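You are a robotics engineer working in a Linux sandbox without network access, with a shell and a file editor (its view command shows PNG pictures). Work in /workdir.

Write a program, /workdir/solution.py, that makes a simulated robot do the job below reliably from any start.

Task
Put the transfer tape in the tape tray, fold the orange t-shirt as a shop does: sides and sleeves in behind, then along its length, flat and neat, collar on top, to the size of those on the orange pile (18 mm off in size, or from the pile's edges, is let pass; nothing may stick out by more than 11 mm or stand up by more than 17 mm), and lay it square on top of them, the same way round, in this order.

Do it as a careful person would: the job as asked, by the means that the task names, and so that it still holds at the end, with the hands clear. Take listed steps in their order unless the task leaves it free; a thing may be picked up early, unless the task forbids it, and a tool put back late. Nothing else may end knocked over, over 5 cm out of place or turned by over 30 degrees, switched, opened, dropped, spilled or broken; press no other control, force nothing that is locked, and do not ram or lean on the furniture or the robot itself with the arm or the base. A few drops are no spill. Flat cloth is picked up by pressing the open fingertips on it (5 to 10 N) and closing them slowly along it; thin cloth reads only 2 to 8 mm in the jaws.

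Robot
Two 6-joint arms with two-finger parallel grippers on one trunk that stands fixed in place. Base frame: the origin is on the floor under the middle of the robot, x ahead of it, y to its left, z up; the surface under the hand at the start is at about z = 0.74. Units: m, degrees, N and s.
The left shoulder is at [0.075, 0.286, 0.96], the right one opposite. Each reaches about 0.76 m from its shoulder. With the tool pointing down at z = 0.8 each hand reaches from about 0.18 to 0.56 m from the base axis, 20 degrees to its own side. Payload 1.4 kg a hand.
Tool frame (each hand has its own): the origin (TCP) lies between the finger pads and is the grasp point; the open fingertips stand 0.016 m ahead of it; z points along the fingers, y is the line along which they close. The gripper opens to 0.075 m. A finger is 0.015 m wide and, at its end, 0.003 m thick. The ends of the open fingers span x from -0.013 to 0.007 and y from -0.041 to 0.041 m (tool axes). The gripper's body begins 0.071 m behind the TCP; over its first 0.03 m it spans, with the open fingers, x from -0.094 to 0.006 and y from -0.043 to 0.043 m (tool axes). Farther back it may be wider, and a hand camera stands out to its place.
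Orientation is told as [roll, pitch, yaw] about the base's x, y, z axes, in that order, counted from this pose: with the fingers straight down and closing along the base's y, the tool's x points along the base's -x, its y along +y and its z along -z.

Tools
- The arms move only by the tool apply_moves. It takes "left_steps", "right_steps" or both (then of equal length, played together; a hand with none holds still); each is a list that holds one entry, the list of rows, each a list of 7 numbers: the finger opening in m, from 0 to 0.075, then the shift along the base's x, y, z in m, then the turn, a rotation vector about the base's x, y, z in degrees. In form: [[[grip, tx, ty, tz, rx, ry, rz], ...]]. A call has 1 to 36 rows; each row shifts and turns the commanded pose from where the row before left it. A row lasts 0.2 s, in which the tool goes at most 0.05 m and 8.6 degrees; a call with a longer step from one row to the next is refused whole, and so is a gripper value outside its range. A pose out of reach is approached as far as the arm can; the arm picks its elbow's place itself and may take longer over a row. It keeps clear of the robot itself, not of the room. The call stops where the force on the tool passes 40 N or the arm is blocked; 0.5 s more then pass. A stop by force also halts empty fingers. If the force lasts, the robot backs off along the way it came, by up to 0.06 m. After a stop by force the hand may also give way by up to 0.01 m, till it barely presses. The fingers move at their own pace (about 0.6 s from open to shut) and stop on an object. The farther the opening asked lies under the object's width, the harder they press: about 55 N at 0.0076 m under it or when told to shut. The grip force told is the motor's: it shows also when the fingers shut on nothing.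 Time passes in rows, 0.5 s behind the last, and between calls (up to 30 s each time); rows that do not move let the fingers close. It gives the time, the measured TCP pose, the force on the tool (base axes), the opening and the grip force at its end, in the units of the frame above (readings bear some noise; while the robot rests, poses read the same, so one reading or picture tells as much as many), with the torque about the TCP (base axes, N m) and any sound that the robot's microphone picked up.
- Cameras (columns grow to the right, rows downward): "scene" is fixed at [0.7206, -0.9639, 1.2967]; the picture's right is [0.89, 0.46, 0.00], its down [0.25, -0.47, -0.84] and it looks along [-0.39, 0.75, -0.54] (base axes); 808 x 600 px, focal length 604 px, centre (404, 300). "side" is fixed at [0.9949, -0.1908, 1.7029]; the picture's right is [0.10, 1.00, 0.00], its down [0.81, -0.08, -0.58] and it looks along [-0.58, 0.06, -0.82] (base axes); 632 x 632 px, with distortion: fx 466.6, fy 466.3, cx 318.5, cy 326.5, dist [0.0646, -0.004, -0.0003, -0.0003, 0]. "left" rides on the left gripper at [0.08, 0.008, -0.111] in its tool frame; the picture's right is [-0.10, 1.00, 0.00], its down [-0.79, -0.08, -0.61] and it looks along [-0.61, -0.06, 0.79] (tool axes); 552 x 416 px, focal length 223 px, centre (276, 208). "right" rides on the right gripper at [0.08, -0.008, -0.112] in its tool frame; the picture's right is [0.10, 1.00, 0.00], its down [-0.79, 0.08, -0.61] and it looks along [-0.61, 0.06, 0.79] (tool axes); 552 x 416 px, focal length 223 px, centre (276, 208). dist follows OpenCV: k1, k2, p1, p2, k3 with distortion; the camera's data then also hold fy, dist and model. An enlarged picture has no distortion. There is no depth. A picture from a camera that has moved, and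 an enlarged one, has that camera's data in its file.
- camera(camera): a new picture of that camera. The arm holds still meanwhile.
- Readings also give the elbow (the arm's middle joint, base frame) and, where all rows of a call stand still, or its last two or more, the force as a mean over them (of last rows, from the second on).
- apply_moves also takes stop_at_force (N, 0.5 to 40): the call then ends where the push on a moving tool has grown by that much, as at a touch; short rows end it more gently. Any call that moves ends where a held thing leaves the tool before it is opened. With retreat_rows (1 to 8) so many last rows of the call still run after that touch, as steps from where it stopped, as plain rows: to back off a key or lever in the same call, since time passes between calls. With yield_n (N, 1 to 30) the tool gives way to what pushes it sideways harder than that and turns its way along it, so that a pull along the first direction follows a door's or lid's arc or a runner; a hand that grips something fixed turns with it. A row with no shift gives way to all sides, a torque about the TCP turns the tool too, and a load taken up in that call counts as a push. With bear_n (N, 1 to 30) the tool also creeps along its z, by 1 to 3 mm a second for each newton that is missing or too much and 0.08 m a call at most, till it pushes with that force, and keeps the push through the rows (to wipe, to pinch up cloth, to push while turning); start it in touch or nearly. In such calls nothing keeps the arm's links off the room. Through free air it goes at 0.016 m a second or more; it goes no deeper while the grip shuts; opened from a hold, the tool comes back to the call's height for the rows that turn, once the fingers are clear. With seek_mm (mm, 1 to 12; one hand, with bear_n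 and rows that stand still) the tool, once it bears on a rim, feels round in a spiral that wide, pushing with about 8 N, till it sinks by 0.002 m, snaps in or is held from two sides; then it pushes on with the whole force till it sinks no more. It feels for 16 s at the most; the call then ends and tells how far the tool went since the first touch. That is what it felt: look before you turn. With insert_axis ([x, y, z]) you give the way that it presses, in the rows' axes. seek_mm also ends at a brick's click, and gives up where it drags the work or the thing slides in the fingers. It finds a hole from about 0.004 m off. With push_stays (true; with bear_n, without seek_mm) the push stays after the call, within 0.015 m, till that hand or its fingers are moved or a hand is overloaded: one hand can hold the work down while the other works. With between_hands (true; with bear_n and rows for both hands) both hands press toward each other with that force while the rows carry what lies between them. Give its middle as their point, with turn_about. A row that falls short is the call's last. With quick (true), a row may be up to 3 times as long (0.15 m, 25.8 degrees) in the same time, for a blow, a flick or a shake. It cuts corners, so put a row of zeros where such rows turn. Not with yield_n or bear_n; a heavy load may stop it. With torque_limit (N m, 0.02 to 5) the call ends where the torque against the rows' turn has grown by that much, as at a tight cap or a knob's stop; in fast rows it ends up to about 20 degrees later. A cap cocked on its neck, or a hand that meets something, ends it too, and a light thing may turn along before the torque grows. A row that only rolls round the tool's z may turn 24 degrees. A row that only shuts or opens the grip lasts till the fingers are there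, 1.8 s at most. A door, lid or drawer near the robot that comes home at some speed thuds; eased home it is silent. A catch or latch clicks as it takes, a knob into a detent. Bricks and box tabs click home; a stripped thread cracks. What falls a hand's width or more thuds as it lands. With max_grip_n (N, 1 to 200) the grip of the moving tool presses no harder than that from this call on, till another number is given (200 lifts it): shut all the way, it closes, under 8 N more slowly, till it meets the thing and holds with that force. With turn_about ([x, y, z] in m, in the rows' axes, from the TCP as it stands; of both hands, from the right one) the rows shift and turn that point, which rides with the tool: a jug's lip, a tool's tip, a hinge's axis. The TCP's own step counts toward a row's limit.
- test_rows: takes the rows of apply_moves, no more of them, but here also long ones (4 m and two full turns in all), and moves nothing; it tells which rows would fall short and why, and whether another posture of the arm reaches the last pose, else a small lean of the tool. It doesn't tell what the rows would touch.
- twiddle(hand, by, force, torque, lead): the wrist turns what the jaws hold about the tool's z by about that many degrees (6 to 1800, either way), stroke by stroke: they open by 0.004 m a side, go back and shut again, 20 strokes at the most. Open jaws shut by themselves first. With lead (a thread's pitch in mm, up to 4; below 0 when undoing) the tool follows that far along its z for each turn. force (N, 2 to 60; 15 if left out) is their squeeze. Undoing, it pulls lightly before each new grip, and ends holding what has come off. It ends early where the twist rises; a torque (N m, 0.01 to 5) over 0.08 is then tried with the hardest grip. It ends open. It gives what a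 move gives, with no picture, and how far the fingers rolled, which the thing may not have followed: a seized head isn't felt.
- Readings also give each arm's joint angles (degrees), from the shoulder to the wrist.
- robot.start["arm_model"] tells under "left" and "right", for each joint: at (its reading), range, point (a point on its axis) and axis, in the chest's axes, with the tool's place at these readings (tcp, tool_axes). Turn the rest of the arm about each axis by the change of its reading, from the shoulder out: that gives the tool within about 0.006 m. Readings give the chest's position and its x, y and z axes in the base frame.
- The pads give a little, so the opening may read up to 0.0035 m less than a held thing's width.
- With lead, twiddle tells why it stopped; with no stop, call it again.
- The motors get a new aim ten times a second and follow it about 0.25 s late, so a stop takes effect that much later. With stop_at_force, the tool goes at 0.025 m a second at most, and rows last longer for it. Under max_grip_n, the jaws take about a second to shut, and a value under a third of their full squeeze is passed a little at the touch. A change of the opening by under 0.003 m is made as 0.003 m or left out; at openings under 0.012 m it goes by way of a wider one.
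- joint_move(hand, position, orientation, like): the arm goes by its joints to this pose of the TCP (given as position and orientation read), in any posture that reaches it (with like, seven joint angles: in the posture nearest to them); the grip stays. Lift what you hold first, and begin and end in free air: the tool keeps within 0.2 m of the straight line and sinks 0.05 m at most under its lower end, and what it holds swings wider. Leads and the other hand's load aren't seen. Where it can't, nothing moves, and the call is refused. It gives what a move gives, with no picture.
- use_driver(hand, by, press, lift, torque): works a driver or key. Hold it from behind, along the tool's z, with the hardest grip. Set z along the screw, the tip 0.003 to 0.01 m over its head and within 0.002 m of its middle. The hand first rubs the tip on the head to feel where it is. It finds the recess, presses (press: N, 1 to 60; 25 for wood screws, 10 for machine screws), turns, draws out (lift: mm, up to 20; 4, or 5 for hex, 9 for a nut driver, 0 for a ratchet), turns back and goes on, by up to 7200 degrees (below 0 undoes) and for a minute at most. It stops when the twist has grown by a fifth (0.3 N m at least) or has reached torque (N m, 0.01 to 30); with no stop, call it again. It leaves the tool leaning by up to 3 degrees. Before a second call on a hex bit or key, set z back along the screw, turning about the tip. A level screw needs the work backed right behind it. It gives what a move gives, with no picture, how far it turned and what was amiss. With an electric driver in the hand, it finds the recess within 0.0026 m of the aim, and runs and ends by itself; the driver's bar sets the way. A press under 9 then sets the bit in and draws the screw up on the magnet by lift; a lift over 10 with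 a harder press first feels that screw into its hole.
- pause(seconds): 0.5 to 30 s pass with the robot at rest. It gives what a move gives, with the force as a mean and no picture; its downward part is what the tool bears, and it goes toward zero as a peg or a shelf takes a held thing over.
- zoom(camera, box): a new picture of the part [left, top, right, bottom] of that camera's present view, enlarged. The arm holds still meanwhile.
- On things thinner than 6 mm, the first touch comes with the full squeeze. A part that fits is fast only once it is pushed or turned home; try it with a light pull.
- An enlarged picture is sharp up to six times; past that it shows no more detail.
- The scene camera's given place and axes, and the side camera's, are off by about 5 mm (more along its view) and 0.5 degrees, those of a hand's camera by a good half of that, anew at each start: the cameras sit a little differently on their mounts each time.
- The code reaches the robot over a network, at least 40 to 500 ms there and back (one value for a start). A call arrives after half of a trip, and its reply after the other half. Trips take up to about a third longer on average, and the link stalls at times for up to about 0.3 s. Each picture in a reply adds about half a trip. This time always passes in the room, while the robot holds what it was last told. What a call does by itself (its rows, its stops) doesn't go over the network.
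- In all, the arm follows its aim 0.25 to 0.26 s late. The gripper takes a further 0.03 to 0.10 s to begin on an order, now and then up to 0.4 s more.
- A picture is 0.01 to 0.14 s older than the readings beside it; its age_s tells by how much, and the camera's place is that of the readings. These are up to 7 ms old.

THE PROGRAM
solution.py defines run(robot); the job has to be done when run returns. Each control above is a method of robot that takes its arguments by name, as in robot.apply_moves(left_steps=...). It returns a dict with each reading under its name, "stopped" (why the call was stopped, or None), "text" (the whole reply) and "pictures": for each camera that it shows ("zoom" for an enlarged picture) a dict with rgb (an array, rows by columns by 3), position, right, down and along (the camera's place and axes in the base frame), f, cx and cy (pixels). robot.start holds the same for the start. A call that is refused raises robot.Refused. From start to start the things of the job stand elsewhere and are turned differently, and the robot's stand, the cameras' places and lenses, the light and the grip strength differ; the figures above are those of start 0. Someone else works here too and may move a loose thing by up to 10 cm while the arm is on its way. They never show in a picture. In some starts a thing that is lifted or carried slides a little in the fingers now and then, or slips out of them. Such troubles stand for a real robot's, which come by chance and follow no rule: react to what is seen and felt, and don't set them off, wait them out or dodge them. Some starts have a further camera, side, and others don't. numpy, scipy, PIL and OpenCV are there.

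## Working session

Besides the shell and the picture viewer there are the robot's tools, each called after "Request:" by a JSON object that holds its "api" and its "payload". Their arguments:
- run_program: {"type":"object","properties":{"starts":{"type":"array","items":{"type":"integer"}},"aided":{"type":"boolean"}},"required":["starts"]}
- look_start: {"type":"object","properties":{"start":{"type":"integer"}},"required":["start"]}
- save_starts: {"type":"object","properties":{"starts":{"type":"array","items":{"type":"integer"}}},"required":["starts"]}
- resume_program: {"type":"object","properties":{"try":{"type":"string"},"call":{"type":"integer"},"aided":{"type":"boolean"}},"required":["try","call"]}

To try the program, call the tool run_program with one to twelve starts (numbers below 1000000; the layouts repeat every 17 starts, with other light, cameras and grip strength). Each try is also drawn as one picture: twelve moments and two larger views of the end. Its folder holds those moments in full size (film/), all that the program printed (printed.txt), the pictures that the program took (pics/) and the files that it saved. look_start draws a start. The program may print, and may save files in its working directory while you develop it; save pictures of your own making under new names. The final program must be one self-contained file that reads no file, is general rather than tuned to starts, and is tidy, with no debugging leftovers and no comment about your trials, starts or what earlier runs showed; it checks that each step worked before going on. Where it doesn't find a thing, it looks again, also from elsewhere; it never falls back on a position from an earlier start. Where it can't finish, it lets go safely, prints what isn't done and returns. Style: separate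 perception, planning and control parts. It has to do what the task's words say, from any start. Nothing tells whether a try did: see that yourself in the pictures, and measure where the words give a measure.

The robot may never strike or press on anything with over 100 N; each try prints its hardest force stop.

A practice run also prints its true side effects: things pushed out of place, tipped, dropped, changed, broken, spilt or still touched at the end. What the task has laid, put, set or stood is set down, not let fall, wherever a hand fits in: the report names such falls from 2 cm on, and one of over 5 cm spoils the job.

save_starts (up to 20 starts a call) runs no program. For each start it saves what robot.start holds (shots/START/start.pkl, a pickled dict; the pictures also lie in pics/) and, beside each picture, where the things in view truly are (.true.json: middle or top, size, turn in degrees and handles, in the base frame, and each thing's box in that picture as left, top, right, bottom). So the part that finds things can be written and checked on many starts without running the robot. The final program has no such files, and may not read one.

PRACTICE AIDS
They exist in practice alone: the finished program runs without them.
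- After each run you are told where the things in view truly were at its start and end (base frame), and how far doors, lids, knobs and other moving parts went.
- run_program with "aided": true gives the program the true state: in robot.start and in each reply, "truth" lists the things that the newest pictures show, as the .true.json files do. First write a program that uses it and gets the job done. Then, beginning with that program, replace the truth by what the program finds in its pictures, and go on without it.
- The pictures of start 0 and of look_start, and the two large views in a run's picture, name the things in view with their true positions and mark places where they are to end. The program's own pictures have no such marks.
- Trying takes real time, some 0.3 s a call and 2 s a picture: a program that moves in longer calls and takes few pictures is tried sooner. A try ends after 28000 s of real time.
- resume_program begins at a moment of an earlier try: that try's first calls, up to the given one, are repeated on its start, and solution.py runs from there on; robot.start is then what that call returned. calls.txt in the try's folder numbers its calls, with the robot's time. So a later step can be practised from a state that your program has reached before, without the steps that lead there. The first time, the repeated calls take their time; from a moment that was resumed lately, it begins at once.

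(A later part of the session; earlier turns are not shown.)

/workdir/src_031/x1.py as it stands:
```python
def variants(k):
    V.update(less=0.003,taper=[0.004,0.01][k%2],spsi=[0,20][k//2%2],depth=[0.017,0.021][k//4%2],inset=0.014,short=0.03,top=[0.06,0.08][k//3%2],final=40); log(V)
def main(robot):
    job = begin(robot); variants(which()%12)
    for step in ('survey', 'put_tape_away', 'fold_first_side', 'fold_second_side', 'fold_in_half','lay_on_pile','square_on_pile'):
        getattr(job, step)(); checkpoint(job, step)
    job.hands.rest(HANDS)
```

```bash
cd /workdir/src; cat e_ctl.py; cat x1.py z_dev.py
```

```text
# ---------------------------------------------------------------- control

ROW_TIME = 0.2
WIDE_OPEN = 0.075
DOWNWARD = [0, 0, -1]
CLEARANCE = 0.1
HOVER_HEIGHT = 0.06
# What the fingers read on a pleat of one layer of cloth, and on one of the shirt's front and back together.
THIN_PINCH, THICK_PINCH = 0.0014, 0.0025


class Hands:
    """Moves both hands in true poses, and takes their pictures."""

    def __init__(self, robot):
        self.robot, self.reply = robot, robot.start
        chest, axes = np.array(robot.start['chest position']), np.array(robot.start['chest axes'])
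        self.arms = {}
        for hand in HANDS:
            joints = np.array(robot.start['arm_model'][hand]['point']) @ axes + chest
            self.arms[hand] = Arm(at_height(joints[0], joints[1][2]))
        self.planner = Planner(self.arms)
        self.opening = dict.fromkeys(HANDS, WIDE_OPEN)

    def reading(self, hand):
        axes = Rotation.from_euler('xyz', self.reply[hand + '_orientation'], degrees=True).as_matrix() @ tool(0)
        return np.array(self.reply[hand + '_position']) + axes @ FINGERTIP, axes

    def pose(self, hand):
        return self.arms[hand].true_pose(self.reading(hand))

    def gap(self, hand):
        return self.reply[hand + '_finger_gap']

    def look(self, hands):
        """A picture of each hand's camera, once the arms have come to rest."""
        for _ in range(4):
            before = [self.reading(hand)[0] for hand in hands]
            self.reply = self.robot.pause(seconds=0.5)
            if length(np.array([self.reading(hand)[0] for hand in hands]) - before).max() < 0.001:
                break
        return [View(self.picture(hand), self.arms[hand], self.reading(hand), self.gap(hand)) for hand in hands]

    def picture(self, hand):
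        return self.robot.camera(camera=hand)['pictures'][hand]

    def send(self, rows, **options):
        for first in range(0, max(map(len, rows.values())), 36):
            steps = {hand + '_steps': [np.array(part[first:first + 36], float).tolist()] for hand, part in rows.items()}
            self.reply = self.robot.apply_moves(**steps, **options)
            if self.reply['stopped']:
                break
        self.opening.update({hand: part[-1][0] for hand, part in rows.items()})

    def grip(self, hands, *openings, **options):
        self.send({hand: [[opening] + [0] * 6 for opening in openings] for hand in hands}, **options)

    def follow(self, paths, speed, opening=None, since=None, **options):
        """Goes through the poses, from where the hands are or by the steps from the poses in `since`."""
        aims = {hand: [self.arms[hand].reading_for(since[hand]) if since else self.reading(hand)]
                + [self.arms[hand].reading_for(pose) for pose in path] for hand, path in paths.items()}
        places = {hand: np.array([tip - axes @ FINGERTIP for tip, axes in aim]) for hand, aim in aims.items()}
        turns = {hand: Rotation.from_matrix([axes for _, axes in aim]) for hand, aim in aims.items()}
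        times = np.max([np.maximum(length(np.diff(places[hand], axis=0)) / speed,
                                   np.degrees((turns[hand][1:] * turns[hand][:-1].inv()).magnitude()) / 42)
                        for hand in paths], 0)
        clock = np.r_[0, np.cumsum(times + 1e-6)]
        ticks = np.linspace(0, clock[-1], int(np.ceil(clock[-1] / ROW_TIME)) + 1)
        rows = {}
        for hand in paths:
            shifts = np.diff([np.interp(ticks, clock, line) for line in places[hand].T]).T
            tools = Slerp(clock, turns[hand])(ticks)
            rows[hand] = np.c_[np.full(len(shifts), self.opening[hand] if opening is None else opening),
                               shifts, (tools[1:] * tools[:-1].inv()).as_rotvec(degrees=True)]
        self.send(rows, **options)

    def off(self, goals):
        return max(length(self.pose(hand)[0] - goal[0]) for hand, goal in goals.items())

    def settle(self, goals, tolerance=0.002):
        """Makes up for what the soft joints fall short of a pose; tells whether the hands are near it."""
        for share in (1, 1, 0.6):
            if self.off(goals) > tolerance:
                self.follow({hand: [(share * tip + (1 - share) * self.pose(hand)[0], axes)]
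                             for hand, (tip, axes) in goals.items()}, 0.08)
        log('   unsettled', *[(1000 * (self.pose(h)[0] - p[0])).round(1) for h, p in goals.items()]) if self.off(goals) > 0.006 else 0  # DEV
        return self.off(goals) < 0.015

    def swing(self, goals, opening=None, clearance=CLEARANCE, speed=0.24):
        self.follow(self.planner.swing({hand: self.pose(hand) for hand in goals}, goals, clearance), speed, opening)
        return self.off(goals) < 0.035

    def rest(self, hands):
        for hand in hands:
            if self.off({hand: self.planner.rest_pose(hand)}) > 0.035:
                self.swing({hand: self.planner.rest_pose(hand)})

    def travel(self, goals, opening):
        """Goes through free air; where that is held up, one hand after the other, by way of their rests."""
        if not self.swing(goals, opening):
            log('   travel held up', self.off(goals))  # DEV
            self.rest(HANDS)
            if not all([self.swing({hand: goal}, opening) for hand, goal in goals.items()]):
                raise Mishap('a hand does not get to its place')

    def hover(self, poses, opening):
        self.travel({hand: raised(pose, HOVER_HEIGHT) for hand, pose in poses.items()}, opening)

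    def bear(self, hands, force):
        """Lets the hands sink till they bear on something with this force."""
        self.send({hand: [[self.opening[hand]] + [0] * 6] * 6 for hand in hands}, bear_n=force, insert_axis=DOWNWARD)

    def press(self, poses, force):
        """Sets the open fingertips down at the poses and bears on them."""
        self.settle({hand: raised(pose, 0.032) for hand, pose in poses.items()}, 0.004)
        if not self.settle({hand: raised(pose, 0.01) for hand, pose in poses.items()}):
            raise Mishap('a hand does not get to its place')
        log('   over', *[(1000 * (self.pose(h)[0] - p[0])).round(1) for h, p in poses.items()])  # DEV
        self.bear(poses, force)
        log('   bear', *[(1000 * (self.pose(h)[0] - p[0])).round(1) for h, p in poses.items()])  # DEV

    def slide(self, paths):
        """Takes the cloth along under the open fingertips."""
        self.press(step_of(paths, 0), 4)
        self.follow(step_of(paths, slice(1, None)), 0.09, since=step_of(paths, 0), bear_n=4, insert_axis=DOWNWARD)
        log('   slid', *[(1000 * (self.pose(h)[0] - p[-1][0])).round(1) for h, p in paths.items()])  # DEV
        self.follow({hand: [(at_height(path[-1][0], self.pose(hand)[0][2]), path[-1][1])] for hand, path in paths.items()},
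                    0.05, bear_n=4, insert_axis=DOWNWARD)
        self.withdraw(paths)

    def pinch(self, poses, thickness, creep=np.zeros(3)):
        """Pinches up at least this thickness of cloth and lifts it a little; the hands shift by `creep` while the fingers shut."""
        self.press(poses, 8)
        openings = [*np.arange(max(self.opening[hand] for hand in poses) - 0.01, 0.0115, -0.01), 0]
        step = creep / len(openings) - 1e-4 * UP
        self.send({hand: [[opening, *step, 0, 0, 0] for opening in openings] for hand in poses})
        log('   shut', *[(1000 * (self.pose(h)[0] - p[0])).round(1) for h, p in poses.items()], [self.gap(h) for h in poses])  # DEV
        self.follow({hand: [raised(self.pose(hand), 0.025)] for hand in poses}, 0.1)
        log('   lift', *[(1000 * (self.pose(h)[0] - p[0])).round(1) for h, p in poses.items()], [self.gap(h) for h in poses])  # DEV
        if min(map(self.gap, poses)) < thickness:
            raise Mishap('the cloth cannot be pinched up')

    def carry(self, paths, speed):
        """Takes pinched cloth along the paths; where the arms are held up, on from the next step."""
        done, count = 1, max(map(len, paths.values()))
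        while done < count:
            self.follow(step_of(paths, slice(done, None)), speed)
            log('   carried', *[(1000 * (self.pose(h)[0] - p[-1][0])).round(1) for h, p in paths.items()], [self.gap(h) for h in paths])  # DEV
            done += 1 + np.argmin([self.off(step_of(paths, index)) for index in range(done, count)])
            if not self.holds_cloth(paths) and done < count / 2:
                self.follow(step_of(paths, slice(done - 1, 0, -1)), speed)
                raise Mishap('the cloth slipped from the fingers')

    def holds_cloth(self, hands):
        return min(map(self.gap, hands)) > THIN_PINCH / 2

    def stroke_out(self, ends, way):
        """Lets go low over the cloth and moves on, so that the pinched ends lie down flat."""
        self.settle(ends)
        self.grip(ends, 0.02)
        self.follow(self.planner.eased({hand: [(tip + share * way, axes) for share in (0.5, 1)]
                                        for hand, (tip, axes) in ends.items()}), 0.06)
        self.withdraw(ends)

    def let_go(self):
        """Sets down whatever the hands have shut on, and opens them."""
        tips = {hand: self.pose(hand)[0] for hand in HANDS if self.opening[hand] == 0}
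        if tips:
            floors = {hand: max([CLOTH] + [box.top for box in self.planner.boxes() if outside(tip, box) < 0.02])
                      for hand, tip in tips.items()}
            self.follow({hand: [(at_height(tip, floors[hand] + 0.01), self.pose(hand)[1])] for hand, tip in tips.items()}, 0.08)
            self.release(tips, min(max(map(self.gap, tips)) + 0.02, WIDE_OPEN))

    def holds_roll(self, hand):
        return 0.03 < self.gap(hand) < 0.06

    def withdraw(self, hands, distance=0.045):
        poses = {hand: self.pose(hand) for hand in hands}
        self.follow({hand: [(tip + distance * unit(UP - 2 * axes[:, 2]), axes)] for hand, (tip, axes) in poses.items()}, 0.12)

    def release(self, hands, opening=0.022, **options):
        self.grip(hands, opening, **options)
        self.withdraw(hands)


def variants(k):
    V.update(less=0.007,taper=0.005,sleeve=[0,0.024,0.029][k%3],depth=0.02,inset=0.018,slack=0.003,short=[0.045,0.055][k%2],high=[0.026,0.031][k//2%2],top=0.06,final=4,early=0.005,fopen=0.034); log(V)
def main(robot):
    job = begin(robot); variants(which()%12); hands = job.hands
    for step in ('survey', 'put_tape_away', 'fold_first_side', 'fold_second_side', 'fold_in_half','lay_on_pile','square_on_pile'):
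        getattr(job, step)(); checkpoint(job, step)
    P = job.planner; pile = P.pile
    def views(tag):
        hands.rest(['right']); side_view(job, 'left', pile.frame.origin, tag, pile.frame.heading + 90, 0.781); hands.rest(['left'])
    views('end')
    for u, v in ((-0.085, 0.0), (-0.03, 0), (0.03, 0)):
        pose = P.eased({'right': [(at_height(pile.frame.at(u, v), 0.81), tool(pile.frame.heading))]}, level=[0])['right'][0]
        hands.hover({'right': pose}, 0.075); hands.press({'right': pose}, 3); hands.withdraw(['right'], 0.07); hands.look(['right']); log('PAT', u, v, TAP.truth['orange t-shirt']['top_z'])
    views('pat'); on_pile(job)
    job.hands.rest(HANDS)
# ---------------------------------------------------------------- dev
import os, re, pickle, time
np.set_printoptions(precision=4, suppress=True, linewidth=220)
def log(*a):
    with open('log.txt', 'a') as f: print(*a, file=f)
def which(): return int(re.search(r'start(\d+)', os.getcwd()).group(1))
class Tap:
    def __init__(s, robot, calls=0):
        s.robot = robot; s.start = dict(robot.start); s.Refused = robot.Refused; s.calls = calls; s.truth = {}; s.t0 = time.time(); s.t = 0; s.note(s.start); s.pics = dict(s.start.get('pictures') or {}); s.n = 0
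    def note(s, r):
        for t in r.get('truth') or []:
            if 'centre' in t and not (t['name'].startswith('folded') and t['centre'][2] < 0.76): s.truth[t['name']] = t
        s.t = r.get('t', s.t)
    def __getattr__(s, name):
        def call(**kw):
            r = getattr(s.robot, name)(**kw); s.calls += 1; s.note(r)
            if name == 'apply_moves':
                extra = [l for l in r['text'].split('\n') if not l.startswith(('t:', 'left_', 'right_', 'chest', 'left joints allow', 'right joints allow', 'stops so', 'hardest', 'truth'))]
                if extra: log('   NOTE', s.calls, extra)
                if r['stopped']: log('   STOPPED', s.calls, r['stopped'])
            return r
        return call
TAP = None; SEEN = []
_picture = Hands.picture
def picture(s, hand):
    p = _picture(s, hand)
    SEEN.append((TAP.calls, hand, {**p, 'rgb': cv2.imencode('.png', p['rgb'])[1]}, s.reading(hand), s.gap(hand), dict(TAP.truth), s.arms[hand].errors))
    return p
Hands.picture = picture
def say(job, tag, hands=HANDS):
    h = job.hands
    log('%-9s #%d t=%.0f rt=%.0f' % (tag, TAP.calls, TAP.t, time.time() - TAP.t0), *['| %s %s F%s gap %.1f' % (k[0], h.pose(k)[0], h.reply[k + '_force'], 1000 * h.gap(k)) for k in hands])
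def snap(tag, X, size=0.45, cams=('side',)):
    for c in cams:
        if c not in TAP.pics:
            try: TAP.pics[c] = TAP.camera(camera=c)['pictures'][c]
            except TAP.Refused: c = 'scene'; TAP.pics[c] = TAP.pics.get(c) or TAP.camera(camera=c)['pictures'][c]
        p = TAP.pics[c]; d = np.asarray(X) - p['position']; z = d @ p['along']
        u = p['f'] * (d @ p['right']) / z + p['cx']; v = p['f'] * (d @ p['down']) / z + p['cy']; s = p['f'] * size / z / 2; H, W = p['rgb'].shape[:2]
        box = [int(max(0, u - s * 1.33)), int(max(0, v - s)), int(min(W, u + s * 1.33)), int(min(H, v + s))]
        if box[2] - box[0] < 10 or box[3] - box[1] < 10: continue
        TAP.n += 1; cv2.imwrite('z%02d_%s_%s.jpg' % (TAP.n, tag, c), TAP.zoom(camera=c, box=box)['pictures']['zoom']['rgb'][:, :, ::-1])
def truth(frame=None, tag=''):
    t = TAP.truth.get('orange t-shirt')
    if t:
        f = (lambda p: (np.c_[frame.local(np.array(p).reshape(-1, 3)), np.array(p).reshape(-1, 3)[:, 2] - TABLE] * 1000).round().astype(int).tolist()) if frame else (lambda p: p)
        log('   TRUTH', tag, {k: f(t[k]) for k in ('corners', 'own_corners', 'neck')}, t['top_z'])
def on_pile(job):
    t = TAP.truth.get('folded orange t-shirt'); s = TAP.truth.get('orange t-shirt')
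    snap('pile', job.planner.pile.frame.origin + 0.04 * UP, 0.3, ('scene',))
    if t and s:
        T = Frame(t['centre'], t['yaw'] + 90); c = T.local(np.array(s['corners'])); c = c[np.argsort(heading_of(c - c.mean(0)))]; r = lambda p: (1000 * p).round().astype(int).tolist()
        log('   ONPILE mid', r(c.mean(0)), '%.1f' % np.mean((heading_of(c - c.mean(0)) % 90) - 45), 'ADCB', r(c), 'neck', r(T.local(np.array(s['neck']))), s['top_z'], 'pile seen', r(T.local(job.planner.pile.frame.origin)), '%.1f' % (job.planner.pile.frame.heading - T.heading))
def flat(o):
    if isinstance(o, Frame): return ('Frame', o.origin, o.heading)
    if isinstance(o, Box): return ('Box', [flat(x) for x in o])
    return o
def unflat(o):
    if isinstance(o, tuple) and isinstance(o[0], str): return Frame(*o[1:]) if o[0] == 'Frame' else Box(*map(unflat, o[1]))
    return o
def checkpoint(job, tag):
    log('== CHECKPOINT', tag, 'call', TAP.calls, 't=%.0f rt=%.0f' % (TAP.t, time.time() - TAP.t0))
    pickle.dump(dict(calls=TAP.calls, start={k: v for k, v in TAP.start.items() if k in ('arm_model', 'chest position', 'chest axes')}, reply={k: v for k, v in job.hands.reply.items() if k != 'pictures'}, opening=job.hands.opening,
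                     errors={h: a.errors for h, a in job.hands.arms.items()}, boxes=[flat(job.planner.pile), flat(job.planner.tray)], state={k: flat(v) for k, v in vars(job).items() if k not in ('hands', 'planner')}), open('state_%s.pkl' % tag, 'wb'))
def begin(robot, resume=None):
    global TAP
    st = pickle.load(open(resume, 'rb')) if resume else None
    TAP = Tap(robot, st['calls'] if st else 0)
    if st: TAP.start.update({**st['reply'], **st['start']})
    job = Job(TAP)
    if st:
        job.hands.opening = st['opening']
        for h in HANDS: job.hands.arms[h].errors = st['errors'][h]
        job.planner.pile, job.planner.tray = map(unflat, st['boxes'])
        for k, v in st['state'].items(): setattr(job, k, unflat(v))
    return job
def run(robot):
    import traceback
    try: main(robot)
    except Exception: log(traceback.format_exc())
    finally: pickle.dump(SEEN, open('seen.pkl', 'wb'))
def side_view(job, hand, target, tag, azimuth=None, base_z=TABLE):
    hands, P = job.hands, job.planner; opts = []
    for x, y, off, lean in product(np.arange(0.3, 0.62, 0.04), np.arange(-0.6, 0.4, 0.05), (-36, 36), (35, 45)):
        tip = np.array([x, y, 0.785]); d = length((target - tip) * FLAT); yaw = heading_of(target - tip) + off
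        if 0.25 < d < 0.65 and outside(tip, P.pile) > 0.08: opts.append((tip, tool(yaw, lean, yaw), d))
    f = P.worst_faults(hand, np.array([o[0] for o in opts]), np.array([o[1] for o in opts]))
    cost = 100 * f + np.array([o[2] + (0 if azimuth is None else abs((heading_of(target - o[0]) - azimuth + 90) % 180 - 90) / 30) for o in opts])
    tip, axes, _ = opts[cost.argmin()]
    hands.travel({hand: (tip, axes)}, 0.002); v = hands.look([hand])[0]; c, A = v.camera()
    look = unit((target - c) * FLAT); right = np.cross(look, UP)
    G = np.dstack(np.meshgrid(np.arange(-0.18, 0.18, 0.0005), np.arange(0.09, -0.02, -0.0005)))
    pts = at_height(target, base_z) + G[..., :1] * right + G[..., 1:] * UP
    px = v.pixels(pts).reshape(-1, 2); lo, hi = np.maximum(px.min(0) - 2, 0), np.minimum(px.max(0) + 2, [552, 416])
    z = TAP.zoom(camera=hand, box=[int(lo[0]), int(lo[1]), int(hi[0]), int(hi[1])])['pictures']['zoom']
    zv = View(z, hands.arms[hand], hands.reading(hand), 0.075)
    R = zv.given_axes @ v.given_axes.T; rot, sh = displacement(v.chain, v.arm.errors)
    Az = rot @ v.given_axes @ turn(v.arm.errors[15:18]) @ v.given_axes.T @ zv.given_axes
    im = sample(z['rgb'][:, :, ::-1].copy(), zv.pixels(pts, (c, Az)))
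    for h in (0, 21, 38): im[180 - 2 * h, ::6] = (0, 255, 0)
    t = TAP.truth.get('orange t-shirt')
    cv2.putText(im, '%d %s az %.0f camz %.0f top %.0f' % (which(), tag, heading_of(look), 1000 * (c[2] - base_z), 1000 * (t['top_z'] - base_z) if t else 0), (4, 16), 0, 0.5, (0, 200, 0), 1)
    TAP.n += 1; cv2.imwrite('s%02d_%s.jpg' % (TAP.n, tag), im)
```

```bash
cd /workdir/src; cat f_job.py; cat ed.py; cat ../tmp/sum.sh
```

```text
# ---------------------------------------------------------------- the job

ATTEMPTS = 4
# Looks at the flat shirt: the spot on it, distance, twist of the tool and slant.
SURVEY_LOOKS = (((0.42, 0.13), 0.24, 80, (15, 0)), ((0.40, 0.10), 0.32, 0, (15, 0)),
                ((0.19, 0.20), 0.2, -30, (20, 15)), ((0.12, 0.21), 0.24, -90, (0, 0)),
                ((0.03, 0.09), 0.22, 20, (0, 0)), ((0.13, 0.2), 0.22, 80, (0, -10)),
                ((0.2, 0.08), 0.36, 45, (0, 0)))
CLOTH_LOOKS = ((60, (5, 0), 0.32), (-20, (0, 0), 0.34), (100, (20, 10), 0.32), (-70, (0, -10), 0.36), (20, (25, -10), 0.38))


class Job:
    def __init__(self, robot):
        self.hands = Hands(robot)
        self.planner = self.hands.planner
        self.shirt = self.tape = self.hub = self.packet = None

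    def look_at(self, targets, distance, twist=0., slant=(0., 0.), floor=0.83):
        """Pictures of one point for each hand given, taken together."""
        divide = (targets['left'][1] + targets['right'][1]) / 2 if len(targets) == 2 else None
        self.hands.travel({hand: self.planner.view_pose(hand, at_height(target, TABLE), distance, twist, slant, divide, floor)
                           for hand, target in targets.items()}, WIDE_OPEN)
        return self.hands.look(targets)

    def look_over_table(self, x=0.42, twist=0.):
        return [view for y in (0.45, 0.14)
                for view in self.look_at({hand: (x, SIDE[hand] * y) for hand in HANDS}, 0.42, twist)]

    def search(self, name, find, views=()):
        """Looks for a thing in the views at hand, then all over the table."""
        found = find(views) if views else None
        for x, twist in ((0.42, 0), (0.55, 60), (0.3, -60)):
            if found is None:
                found = find(self.look_over_table(x, twist))
        if found is None:
            raise Trouble(f'the {name} is not to be seen')
        return found

    def survey(self):
        """Finds the shirt, by it the errors of both arms, and then the other things."""
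        for attempt in range(ATTEMPTS):
            views = self.look_over_table(0.42 + 0.03 * attempt, 20 * attempt)
            shirt = match_shape(cloth_map(views, CLOTH), SHIRT, range(-180, 180, 4))[0]
            for (u, v), distance, twist, slant in SURVEY_LOOKS:
                spots = sorted([shirt.at(u, v), shirt.at(u, -v)], key=lambda spot: -spot[1])
                views += self.look_at(dict(zip(HANDS, spots)), distance, twist, slant, 0.81)
            self.shirt, misfits = calibrate({'left': views[::2], 'right': views[1::2]}, shirt)
            log('shirt', self.shirt.origin, self.shirt.heading, np.round(misfits, 1), [a.errors.round(1).tolist() for a in self.hands.arms.values()])  # DEV
            if len(misfits) >= len(views) - 3 and np.percentile(misfits, 80) < 2:
                break
        else:
            raise Trouble('the shirt is not seen lying flat')
        self.planner.tray = self.search('tray', find_tray, views)
        self.tape = self.search('tape', find_tape, views)
        self.measure_pile(views)

    def look_round(self, target, find):
        """Looks at a folded shirt from three sides, and from farther off if it isn't found."""
        for attempt in range(ATTEMPTS):
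            views = [view for twist, slant in ((-70, (0, -20)), (0, (0, 0)), (70, (0, 20)))
                     for view in self.look_at({'right': target}, 0.34 + 0.03 * attempt, twist + 10 * attempt, slant, 0.87)]
            try:
                return find(views)
            except Trouble as trouble:
                log('   not found:', trouble)  # DEV
                if attempt == ATTEMPTS - 1:
                    raise

    def measure_pile(self, views):
        near = self.search('pile', lambda views: find_other_cloth(views, self.shirt), views)
        self.planner.pile, self.hub = self.look_round(near, lambda views: find_pile(views, near))
        log('pile', self.planner.pile.frame.origin, self.planner.pile.frame.heading, np.round(self.planner.pile[1:4], 4))  # DEV

    def check_pile(self):
        """Measures the pile anew if its print is no longer where it was."""
        views = self.look_at({'right': self.hub}, 0.34, floor=0.87)
        with suppress(Trouble):
            log('   hub moved', find_hub(views, self.hub, self.hub[2:]) - self.hub)  # DEV
            if length(find_hub(views, self.hub, self.hub[2:]) - self.hub) < 0.012:
                return
        self.planner.pile, self.hub = self.look_round(self.hub, lambda views: find_pile(views, self.hub))

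    # ---- the tape

    def put_tape_away(self):
        """Brings the roll to the tray, by way of the table's middle if no one hand reaches both."""
        for _ in range(2 * ATTEMPTS):
            tray = self.planner.tray
            owner = 'left' if tray.frame.origin[1] > 0 else 'right'
            views = self.look_at({owner: tray.frame.origin}, 0.27)
            tray = self.planner.tray = self.search('tray', find_tray, views)
            if outside(self.tape, tray) < 0:
                self.tape = self.search('tape', find_tape, views)
            log('tape', self.tape, 'tray', tray.frame.origin)  # DEV
            if outside(self.tape, tray) < -0.015:
                return
            grips = self.planner.roll_grips(owner, [self.tape, tray.frame.origin + 0.003 * UP])
            hand = owner if grips else next(hand for hand in HANDS if hand != owner)
            grips = grips or self.planner.roll_grips(hand, [self.tape, HANDOVER])
            if not grips:
                raise Trouble('the tape is out of reach')
            self.hands.rest([other for other in HANDS if other != hand])
            self.tape = self.search('tape', find_tape, self.carry_tape(hand, *grips, tray if hand == owner else None))
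            self.hands.rest([hand] if hand != owner else [])
        raise Trouble('the tape does not get into the tray')

    def carry_tape(self, hand, grip, goal, tray):
        """One try at moving the roll; gives pictures of where the try ended."""
        hands = self.hands
        hands.hover({hand: grip}, WIDE_OPEN)
        views = hands.look([hand])
        seen = find_tape(views)
        log('   grip', hand, grip[0], grip[1][:, 2], 'seen', seen)  # DEV
        if seen is None or length((seen - self.tape) * FLAT) > 0.022:
            return views
        grip = grip[0] + (seen - self.tape) * FLAT, grip[1]
        hands.settle({hand: raised(grip, 0.025)})
        hands.settle({hand: grip})
        hands.grip([hand], 0, max_grip_n=15)
        taken = hands.pose(hand)
        log('   taken', taken[0], hands.gap(hand))  # DEV
        if hands.holds_roll(hand):
            goal = raised(goal, taken[0][2] - grip[0][2])
            hands.settle({hand: raised(taken, CARRY_HEIGHT)}, 0.005)
            hands.swing({hand: raised(goal, CARRY_HEIGHT)}, None, 0.016, 0.16)
        if hands.holds_roll(hand):
            hands.settle({hand: raised(goal, CARRY_HEIGHT)}, 0.005)
            if tray and not tray_is_under(hands.look([hand])[0], tray):
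                log('   tray gone')  # DEV
                goal = taken
                hands.swing({hand: raised(goal, CARRY_HEIGHT)}, None, 0.016, 0.16)
            hands.settle({hand: raised(goal, 0.016)}, 0.004)
            hands.bear([hand], 2)
        log('   down', hands.pose(hand)[0], hands.gap(hand))  # DEV
        hands.release([hand], 0.064, max_grip_n=200)
        return self.look_at({hand: hands.pose(hand)[0]}, 0.24)

    # ---- looking at the shirt

    @property
    def width(self):
        return self.planner.pile.width - V['less']

    def see_cloth(self, shape, spots, measure=lambda *seen: None):
        """Looks at the shirt, more and more, till its known outline is found and can be measured."""
        views, expected = [], self.shirt
        for twist, slant, distance in CLOTH_LOOKS:
            views += self.look_at({hand: self.shirt.at(*spot) for hand, spot in spots.items()}, distance, twist, slant)
            if len(views) >= 2 * len(spots):
                frame, agreement = match_shape(cloth_map(views, CLOTH, self.planner.pile), shape,
                                               expected.heading + np.arange(-30, 31, 3))
                log('   seen', frame.origin, frame.heading, agreement)  # DEV
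                if agreement > 0.6:
                    with suppress(Trouble):
                        outline = outline_of(views, CLOTH + 0.002, self.planner.pile)
                        self.shirt = fit_shape(outline, frame, shape)
                        return Cloth(self.shirt, shape, measure(self.shirt, outline, self.width / 2))
        raise Trouble('the shirt does not lie as it should')

    def see_flat(self):
        return self.see_cloth(SHIRT, {'left': (0.36, 0), 'right': (0.12, 0)})

    def see_open_side(self):
        return self.see_cloth(folded_outline(left=self.width / 2), {'left': (0.36, -0.01), 'right': (0.12, -0.03)},
                              measure_open_side)

    def see_strip(self):
        """The shirt with both sides in; its frame then lies midway between the folds."""
        half = self.width / 2
        strip = self.see_cloth(folded_outline(half, half), {'left': (0.32, 0), 'right': (0.05, 0)}, measure_strip)
        self.shirt, width, shoulders = strip.marks
        log('strip', self.shirt.origin, self.shirt.heading, 'width %.4f' % width, shoulders)  # DEV
        truth(self.shirt)  # DEV
        return Cloth(self.shirt, strip.shape, (width, shoulders))

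    def see_packet(self):
        self.hands.rest(['left'])
        self.packet = self.look_round(self.shirt.origin, lambda views: find_packet(views, self.shirt))
        log('packet', self.packet.frame.origin, self.packet.frame.heading, 'turned', self.packet.frame.heading - self.shirt.heading, np.round(self.packet[1:4], 4))  # DEV
        truth(self.packet.frame)  # DEV
        self.shirt = self.packet.frame
        return self.packet

    def see_on_pile(self):
        pile = self.planner.pile
        return self.look_round(pile.frame.origin, lambda views: find_on_pile(views, self.packet, pile))

    # ---- handling the shirt

    def handle(self, see, act, cloth=None):
        """Acts on the shirt as it was seen; after a mishap, lets go, looks again and tries anew."""
        for attempt in range(ATTEMPTS):
            try:
                return act(see() if attempt or not cloth else cloth, attempt)
            except Mishap as mishap:
                log('   MISHAP', mishap)  # DEV
                self.hands.let_go()
                if attempt == ATTEMPTS - 1:
                    raise

    def approach(self, cloth, paths, opening, attempt):
        """Brings the hands over the paths' beginning; on a first try, checks that the shirt still lies there."""
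        log('   plan %.2f' % self.planner.last[0], self.planner.last[1])  # DEV
        self.hands.hover(step_of(paths, 0), opening)
        if not attempt and not lies_at(self.hands.look(paths), cloth.frame, cloth.shape, self.planner.pile):
            raise Mishap('the shirt was moved')

    def take(self, cloth, paths, opening, thickness, attempt):
        self.approach(cloth, paths, opening + DEEPER * attempt, attempt)
        self.hands.pinch(step_of(paths, 0), thickness * 0.9 ** attempt)

    def slide_into_place(self, see, plan, cloth=None):
        """Slides the shirt till it is seen where the plan wants it; gives that last sight of it."""
        def slide(cloth, attempt):
            paths, goal = plan(cloth)
            self.approach(cloth, paths, 0.07, attempt)
            self.hands.slide(paths)
            return goal

        for _ in range(ATTEMPTS):
            self.shirt = goal = self.handle(see, slide, cloth)
            cloth = see()
            middle = cloth.shape.mean(0)
            log('slid to', goal.at(*middle), goal.heading, 'off', cloth.frame.at(*middle) - goal.at(*middle), cloth.frame.heading - goal.heading)  # DEV
            if abs(wrap(cloth.frame.heading - goal.heading)) < 12 and length(cloth.frame.at(*middle) - goal.at(*middle)) < 0.035:
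                return cloth
        raise Trouble('the shirt does not slide into place')

    def flip(self, shirt, attempt):
        paths, laid = self.planner.flip(shirt.frame, self.width / 2)
        self.take(shirt, paths, V['fopen'], THICK_PINCH, attempt)
        self.hands.carry(step_of(paths, slice(6)), 0.18)
        self.hands.carry(step_of(paths, slice(5, None)), 0.14)
        self.hands.release(HANDS)
        self.shirt = laid

    def fold_side(self, shirt, attempt):
        fold, hem_corner, cuff = shirt.marks
        log('flipped', self.shirt.origin, self.shirt.heading, 'near', self.shirt.local(fold.origin), fold.heading, 'hem', self.shirt.local(hem_corner), 'sleeve', self.shirt.local(cuff.origin))  # DEV
        paths = self.planner.side_fold(fold, hem_corner, cuff, self.width, DEEPER * attempt)
        self.take(shirt, paths, 0.028, THIN_PINCH, attempt)
        self.hands.carry(paths, 0.12)
        if V['sleeve']: self.hands.stroke_out(step_of(paths, -1), 0.035 * fold.across)
        else: self.hands.release(HANDS)
        self.shirt = Frame(fold.at(0, -self.width / 2), fold.heading)

    def fold_collar(self, strip, attempt):
        width, shoulders = strip.marks
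        grips = {hand: point + [V['depth'] + DEEPER * attempt, 0] for hand, point in shoulders.items()}
        paths = self.planner.collar_lift(strip.frame, grips)
        self.take(strip, paths, 0.03, 0.0021, attempt)
        self.hands.carry(paths, 0.14)
        hem = find_hem(outline_of(self.hands.look(HANDS), CLOTH + 0.004, self.planner.pile), strip.frame, width)
        log('   hem', strip.frame.local(hem.origin), hem.heading - strip.frame.heading, grips)  # DEV
        paths = self.planner.collar_lay(hem, grips)
        log('   lay', self.planner.last)  # DEV
        self.hands.carry({hand: [self.hands.pose(hand)] + path[:-1] for hand, path in paths.items()}, 0.12)
        self.hands.stroke_out(step_of(paths, -1), 0.08 * hem.along)
        self.shirt = Frame(hem.at(-HALF_LENGTH / 2), hem.heading)

    def drag(self, packet, attempt):
        self.check_pile()
        paths = self.planner.drag(packet, DEEPER * attempt)
        self.take(packet, paths, 0.05, THICK_PINCH, attempt)
        self.hands.carry(step_of(paths, slice(10)), 0.09)  # DEV
        snap('drag', self.planner.pile.frame.at(0.08, 0.1), 0.4, ('scene',))  # DEV
        paths = step_of(paths, slice(9, None))  # DEV
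        self.hands.carry(paths, 0.09)
        self.hands.settle(step_of(paths, -1))
        self.hands.release(['right'], 0.03)

    def tug(self, paths, inward):
        """Pinches a corner from outside, with the inner finger all but at rest, and pulls it."""
        log('   plan %.2f' % self.planner.last[0], self.planner.last[1])  # DEV
        self.hands.hover(step_of(paths, 0), 0.04)
        self.hands.pinch(step_of(paths, 0), THIN_PINCH, 0.016 * inward)
        self.hands.carry(paths, 0.05)
        self.hands.settle(step_of(paths, -1))
        self.hands.release(['right'], 0.03)

    # ---- the steps

    def fold_first_side(self):
        """Turns the shirt across, lifts it by the line of one fold and lays it face down with that side on its back."""
        shirt = self.slide_into_place(self.see_flat, self.planner.spin, Cloth(self.shirt, SHIRT, None))
        self.handle(self.see_flat, self.flip, shirt)

    def fold_second_side(self):
        self.handle(self.see_open_side, self.fold_side)

    def fold_in_half(self):
        """Lifts the strip by its shoulders and lays them on the hem, so that the collar comes on top."""
        self.handle(self.see_strip, self.fold_collar, self.slide_into_place(self.see_strip, self.planner.strip_slide))

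    def lay_on_pile(self):
        self.handle(self.see_packet, self.drag, self.slide_into_place(self.see_packet, self.planner.packet_slide))

    def square_on_pile(self):
        """Tugs at the shirt's corners till it lies square; the more tugs it took, the more is let pass."""
        misses = np.zeros(4)
        for tolerance in np.linspace(0.006, 0.014, 9):
            frame, corners = self.see_on_pile()
            log('on pile', (1000 * self.planner.misplacement(frame)).round(1)); on_pile(self)  # DEV
            if length(self.planner.misplacement(frame)) < tolerance:
                return
            paths, inward, corner = self.planner.tug(frame, corners, misses)
            try:
                self.tug(paths, inward)
            except Mishap as mishap:
                log('   MISHAP', mishap)  # DEV
                self.hands.let_go()
                misses[corner] += 1
        raise Trouble('the shirt does not come to lie square')


def sub(f,a,b):
    s=open(f).read(); assert s.count(a)==1,(f,a,s.count(a)); open(f,'w').write(s.replace(a,b))
def between(f,a,b,new):
    s=open(f).read(); i=s.index(a); j=s.index(b,i) if b else len(s); open(f,'w').write(s[:i]+new+s[j:])
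for d in runs/$1_start*; do echo "=== ${d##*start} $(head -1 $d/log.txt | grep -oE "'(${2:-xx})': [0-9.]+" | tr -d "' " | tr '\n' ' ')"; grep -E "^strip|^packet|ONPILE|on pile \[|MISHAP|tug at|Trouble:|Error|unsettled|NOTE|STOPPED" $d/log.txt | sed -E 's/^strip.*width ([0-9.]+).*/S\1/; s/^packet.*turned (-?[0-9]+\.[0-9]).*\[([0-9. ]+) 0.765.*/P[\2]t\1/; s/ +/ /g; s/^ ONPILE (.*) pile seen.*/\n   \1\n/; s/NOTE ([0-9]+) ..(left|right) hand out of reach[^(]*\(row [0-9]+: (.{28}).*/N\1 \2 \3/; s/ tug at ([0-9]) \[[^]]*\] by/tug\1/' | cut -c1-170 | tr '\n' '|' | sed 's/||/\n/g; s/|$/\n/'; done
```

```bash
cd /workdir; bash tmp/sum.sh 043 "sleeve|short|high"; cat runs/043_start351/printed.txt | tail -20; ls runs/043_start351
```

```text
=== 348 sleeve:0 short:0.045 high:0.026 
S0.1958|S0.1953|P[0.2401 0.2138]t1.7|P[0.243 0.2097]t0.5|on pile [ 1.7 -7.2 -1.5]
   mid [1, -4] 0.5 ADCB [[-115, -103], [117, -99], [116, 94], [-114, 90]] neck [97, -21] 0.814
tug3 [[0, 0], [0, 0], [1, 3], [-4, 4]]|on pile [-1.1 0.2 -4.4]
   mid [-2, 1] -0.9 ADCB [[-120, -93], [114, -99], [116, 96], [-118, 100]] neck [94, -11] 0.814
|   mid [-2, 1] -0.9 ADCB [[-120, -93], [114, -99], [116, 96], [-118, 100]] neck [94, -11] 0.814
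=== 349 sleeve:0.024 short:0.055 high:0.026 
 MISHAP the cloth cannot be pinched up|S0.1943|S0.1935|P[0.2416 0.2111]t1.8|P[0.2392 0.2006]t2.0|on pile [ 3.6 -10.6 -10.4]
   mid [0, -10] -2.4 ADCB [[-122, -100], [112, -109], [124, 81], [-115, 89]] neck [95, -24] 0.817
tug3 [[0, 0], [0, 0], [3, 7], [-13, 2]]|on pile [ -1.2 -4.6 -10.6]
   mid [-2, -6] -3.4 ADCB [[-125, -94], [111, -109], [124, 81], [-117, 96]] neck [91, -4] 0.817
tug2 [[0, 0], [0, 0], [2, 8], [-7, -3]]|on pile [ 5.1 -0.3 -11.1]
   mid [5, -2] -3.6 ADCB [[-119, -89], [118, -103], [128, 82], [-108, 101]] neck [98, 0] 0.816
tug3 [[0, 0], [1, 0], [0, 0], [-13, -6]]|on pile [ 3.5 1.7 -12.3]
   mid [4, 0] -4.1 ADCB [[-120, -85], [117, -103], [128, 82], [-112, 105]] neck [96, 9] 0.817
tug3 [[0, 0], [3, 0], [0, 0], [-14, -6]]|on pile [ 1. 6.7 -12.7]
   mid [1, 2] -3.9 ADCB [[-122, -83], [115, -100], [129, 85], [-120, 108]] neck [89, 20] 0.819
tug3 [[0, 0], [6, -5], [0, 0], [-16, -8]]|on pile [ 0.3 7.4 -13.5]
   mid [-1, 3] -4.2 ADCB [[-124, -81], [114, -100], [128, 84], [-122, 110]] neck [80, 34] 0.818
tug3 [[0, 0], [7, -5], [0, 0], [-17, -8]]|on pile [ -2.4 9.1 -16.1]
   mid [-3, 7] -5.3 ADCB [[-127, -78], [112, -101], [128, 84], [-124, 121]] neck [72, 47] 0.817
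tug3 [[0, 0], [11, -5], [0, 0], [-17, -9]]|on pile [ -2.6 8.8 -13.3]
   mid [-6, 9] -4.9 ADCB [[-129, -75], [111, -98], [127, 87], [-133, 122]] neck [64, 60] 0.815
tug3 [[0, 0], [9, -6], [0, 0], [-15, -8]]|on pile [-1.8 6.5 -9.7]
   mid [-7, 8] -4.9 ADCB [[-129, -75], [110, -99], [128, 87], [-135, 120]] neck [60, 66] 0.814
|   mid [-7, 9] -4.9 ADCB [[-129, -75], [109, -98], [128, 87], [-135, 120]] neck [60, 66] 0.814
=== 350 sleeve:0.029 short:0.045 high:0.031 
 unsettled [-0.1 0.2 -1.7] [-2.2 -2.2 -5.4]| MISHAP the cloth cannot be pinched up|S0.1926|S0.1916|P[0.2415 0.2159]t1.9|P[0.2405 0.2133]t2.5|on pile [ 1.6 -4.3 -5.3]
   mid [2, -9] -3.4 ADCB [[-114, -100], [106, -111], [125, 81], [-107, 95]] neck [100, -26] 0.817
tug3 [[0, 0], [0, 0], [1, 4], [-6, 0]]|on pile [ 0. -0.4 -7.7]
   mid [0, -5] -4.5 ADCB [[-120, -93], [106, -110], [124, 82], [-108, 101]] neck [97, -18] 0.816
tug0 [[1, -4], [0, 0], [1, 3], [-3, -2]]|on pile [-3.5 -2.5 -6.6]
   mid [-3, -8] -4.0 ADCB [[-126, -98], [104, -111], [122, 80], [-113, 97]] neck [95, -20] 0.814
|   mid [-3, -8] -4.0 ADCB [[-126, -98], [104, -111], [122, 80], [-113, 97]] neck [95, -20] 0.814
=== 351 sleeve:0 short:0.055 high:0.031 
S0.2002|S0.1959|P[0.2418 0.2264]t3.2|P[0.2418 0.2293]t-0.9|on pile [-2.9 9.5 18.2]
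   mid [-3, 9] 8.3 ADCB [[-111, -113], [123, -66], [100, 126], [-126, 89]] neck [84, 11] 0.821
tug1 [[-12, 6], [4, -15], [0, 0], [0, 0]]|on pile [ 8.3 4.3 15.2]
   mid [7, 2] 7.6 ADCB [[-100, -119], [134, -77], [114, 118], [-120, 86]] neck [99, 2] 0.819
tug0 [[-19, 8], [1, -3], [0, 0], [0, 0]]|on pile [-5.7 0. -2.8]
   mid [-7, -2] 2.5 ADCB [[-129, -111], [114, -90], [111, 104], [-124, 89]] neck [81, -16] 0.82
|   mid [-6, -1] 2.1 ADCB [[-129, -111], [114, -90], [111, 104], [-122, 92]] neck [81, -15] 0.819
=== 352 sleeve:0.024 short:0.045 high:0.026 
 unsettled [-2.4 0.1 -5.8]|S0.2003|S0.1962|P[0.2353 0.2252]t1.3|P[0.234 0.2193]t1.1| unsettled [ 6.4 -0.7 3.8]|on pile [10.3 -5.4 -2.4]
   mid [7, 2] -0.8 ADCB [[-116, -95], [123, -94], [125, 98], [-103, 97]] neck [100, -15] 0.817
tug3 [[-3, 0], [0, 0], [0, 0], [-10, 4]]|on pile [ 6. -0.2 -2.7]
   mid [5, 6] -1.6 ADCB [[-118, -86], [122, -94], [126, 100], [-110, 105]] neck [96, -4] 0.814
|   mid [5, 6] -1.7 ADCB [[-119, -86], [122, -94], [126, 100], [-110, 105]] neck [96, -4] 0.813
=== 353 sleeve:0.029 short:0.055 high:0.026 
S0.1923|S0.1912|P[0.2463 0.2048]t3.1|P[0.2456 0.2001]t0.6|on pile [ 1. -1.1 5.1]
   mid [-4, -2] 1.5 ADCB [[-123, -100], [114, -92], [117, 100], [-124, 85]] neck [75, -13] 0.824
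|   mid [-4, -2] 1.5 ADCB [[-124, -100], [114, -92], [117, 100], [-125, 85]] neck [75, -13] 0.82
=== 354 sleeve:0 short:0.045 high:0.031 
 MISHAP the cloth cannot be pinched up|S0.1991|S0.1961|P[0.2405 0.2227]t-0.0|P[0.2434 0.2225]t-2.4|on pile [-3. 7.1 5.5]
   mid [-1, 4] 6.5 ADCB [[-105, -107], [121, -78], [102, 114], [-124, 87]] neck [95, 7] 0.818
tug1 [[-3, -1], [3, -8], [0, 0], [0, 0]]|on pile [-1. 4.5 3.3]
   mid [1, 1] 5.6 ADCB [[-103, -109], [123, -83], [106, 108], [-121, 88]] neck [100, 4] 0.817
|   mid [1, 1] 5.6 ADCB [[-103, -109], [123, -83], [106, 108], [-121, 88]] neck [100, 4] 0.817
=== 355 sleeve:0.024 short:0.055 high:0.031 
S0.2010|S0.1988|P[0.2461 0.2178]t-0.5|P[0.2476 0.2156]t1.6|on pile [ 2.5 -15.1 -16.1]
   mid [5, -12] -5.8 ADCB [[-127, -99], [113, -118], [131, 74], [-98, 95]] neck [80, -47] 0.818
tug3 [[0, 0], [0, 0], [6, 10], [-20, 2]]|on pile [ -1.9 -6.2 -12.9]
   mid [-1, -10] -5.5 ADCB [[-132, -92], [112, -119], [131, 75], [-115, 96]] neck [76, -31] 0.814
tug3 [[0, 0], [0, 0], [5, 8], [-12, -5]]|on pile [ -3.7 -3. -11.6]
   mid [-1, -8] -6.7 ADCB [[-133, -90], [110, -120], [131, 75], [-111, 104]] neck [72, -21] 0.816
tug2 [[1, -5], [0, 0], [5, 7], [-6, -3]]|on pile [ 7.7 -0.7 -20.3]
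   mid [10, -2] -8.8 ADCB [[-125, -80], [116, -118], [142, 78], [-92, 113]] neck [84, -22] 0.815
tug3 [[1, -5], [0, 0], [1, 2], [-21, -7]]|on pile [ 3.4 2.9 -14.2]
   mid [5, 0] -7.1 ADCB [[-128, -81], [116, -116], [138, 83], [-107, 114]] neck [76, -5] 0.816
tug0 [[2, -10], [0, 0], [0, 1], [-8, -3]]|on pile [ 0.8 -0.7 -9.7]
   mid [2, -4] -5.5 ADCB [[-130, -90], [117, -115], [135, 83], [-113, 107]] neck [73, -11] 0.814
|   mid [2, -4] -5.5 ADCB [[-130, -90], [117, -115], [135, 83], [-113, 107]] neck [73, -11] 0.814
=== 356 sleeve:0.029 short:0.045 high:0.026 
S0.1994|S0.1965|P[0.2486 0.2251]t-2.0|P[0.2444 0.2189]t5.9|on pile [ 9.8 -10.5 -8.7]
   mid [10, -9] -0.2 ADCB [[-109, -108], [127, -105], [129, 87], [-105, 88]] neck [100, -23] 0.818
tug3 [[0, 0], [0, 0], [1, 1], [-17, 5]]|on pile [ 5.6 -2.4 -2.5]
   mid [7, -9] 0.6 ADCB [[-110, -107], [127, -104], [129, 88], [-117, 87]] neck [91, 0] 0.814
|   mid [7, -9] 0.6 ADCB [[-110, -107], [127, -104], [129, 88], [-117, 87]] neck [91, 0] 0.814
=== 357 sleeve:0 short:0.055 high:0.026 
S0.1949|S0.1928|P[0.2503 0.2128]t-2.0|P[0.2481 0.2079]t1.1|on pile [ 9.6 5.6 12.6]
   mid [3, 6] 3.2 ADCB [[-118, -98], [131, -81], [121, 109], [-121, 92]] neck [81, -7] 0.816
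tug0 [[-18, 6], [1, -3], [0, 0], [0, 0]]|on pile [-6.1 -1.2 -2.7]
   mid [-11, -2] -1.2 ADCB [[-136, -96], [109, -100], [114, 93], [-130, 96]] neck [62, -20] 0.814
|   mid [-11, -2] -1.2 ADCB [[-136, -96], [109, -100], [114, 93], [-130, 96]] neck [62, -20] 0.814
=== 360 sleeve:0 short:0.045 high:0.026 
 MISHAP the cloth cannot be pinched up| unsettled [-0.3 0. -0.7] [-1.3 -1.6 -6.5]|S0.1965|S0.1924|P[0.2409 0.2089]t3.5|P[0.2392 0.2053]t0.0|on pile [0.4 2.9 9.3]
   mid [-2, 4] 4.8 ADCB [[-116, -102], [121, -80], [111, 113], [-125, 84]] neck [93, -7] 0.818
tug0 [[-7, 5], [1, -5], [0, 0], [0, 0]]|on pile [0.8 5.5 5.5]
   mid [-3, 3] 4.1 ADCB [[-116, -100], [119, -83], [111, 111], [-125, 84]] neck [90, -13] 0.818
tug1 [[-5, 0], [1, -6], [0, 0], [0, 0]]|on pile [2.3 4.5 7. ]
   mid [-1, 2] 4.2 ADCB [[-114, -101], [120, -85], [111, 111], [-123, 84]] neck [97, -13] 0.817
tug0 [[-7, 2], [1, -5], [0, 0], [0, 0]]|on pile [0. 3. 4.]
   mid [-3, 2] 3.7 ADCB [[-117, -101], [119, -86], [111, 110], [-124, 85]] neck [88, -21] 0.818
|   mid [-3, 2] 3.7 ADCB [[-117, -101], [119, -86], [111, 110], [-124, 85]] neck [88, -21] 0.817
=== 361 sleeve:0.024 short:0.055 high:0.026 
 MISHAP the cloth cannot be pinched up|S0.1940|S0.1921| MISHAP the cloth cannot be pinched up|S0.1939|P[0.2439 0.2093]t1.7|P[0.2417 0.2043]t0.2|on pile [9.7 4.2 7.5]
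   mid [4, 4] 2.0 ADCB [[-113, -98], [125, -87], [121, 108], [-115, 95]] neck [92, -20] 0.816
tug0 [[-14, 2], [0, 0], [0, 0], [0, 0]]|on pile [-2.5 -0.9 -4.3]
   mid [-7, 1] -2.0 ADCB [[-132, -92], [109, -99], [116, 95], [-120, 99]] neck [78, -32] 0.815
|   mid [-7, 1] -1.9 ADCB [[-132, -92], [109, -98], [116, 95], [-120, 99]] neck [78, -32] 0.815
calls.txt
film
film.png
log.txt
pics
printed.txt
s05_end.jpg
s06_pat.jpg
seen.pkl
solution.py
state_fold_first_side.pkl
state_fold_in_half.pkl
state_fold_second_side.pkl
state_lay_on_pile.pkl
state_put_tape_away.pkl
state_square_on_pile.pkl
state_survey.pkl
z01_drag_scene.jpg
z02_pile_scene.jpg
z03_pile_scene.jpg
z04_pile_scene.jpg
z07_pile_scene.jpg
```

```bash
cd /workdir; python3 tmp/u2.py 043 354 355 356 357 360 361
```

```text
(no output)
```

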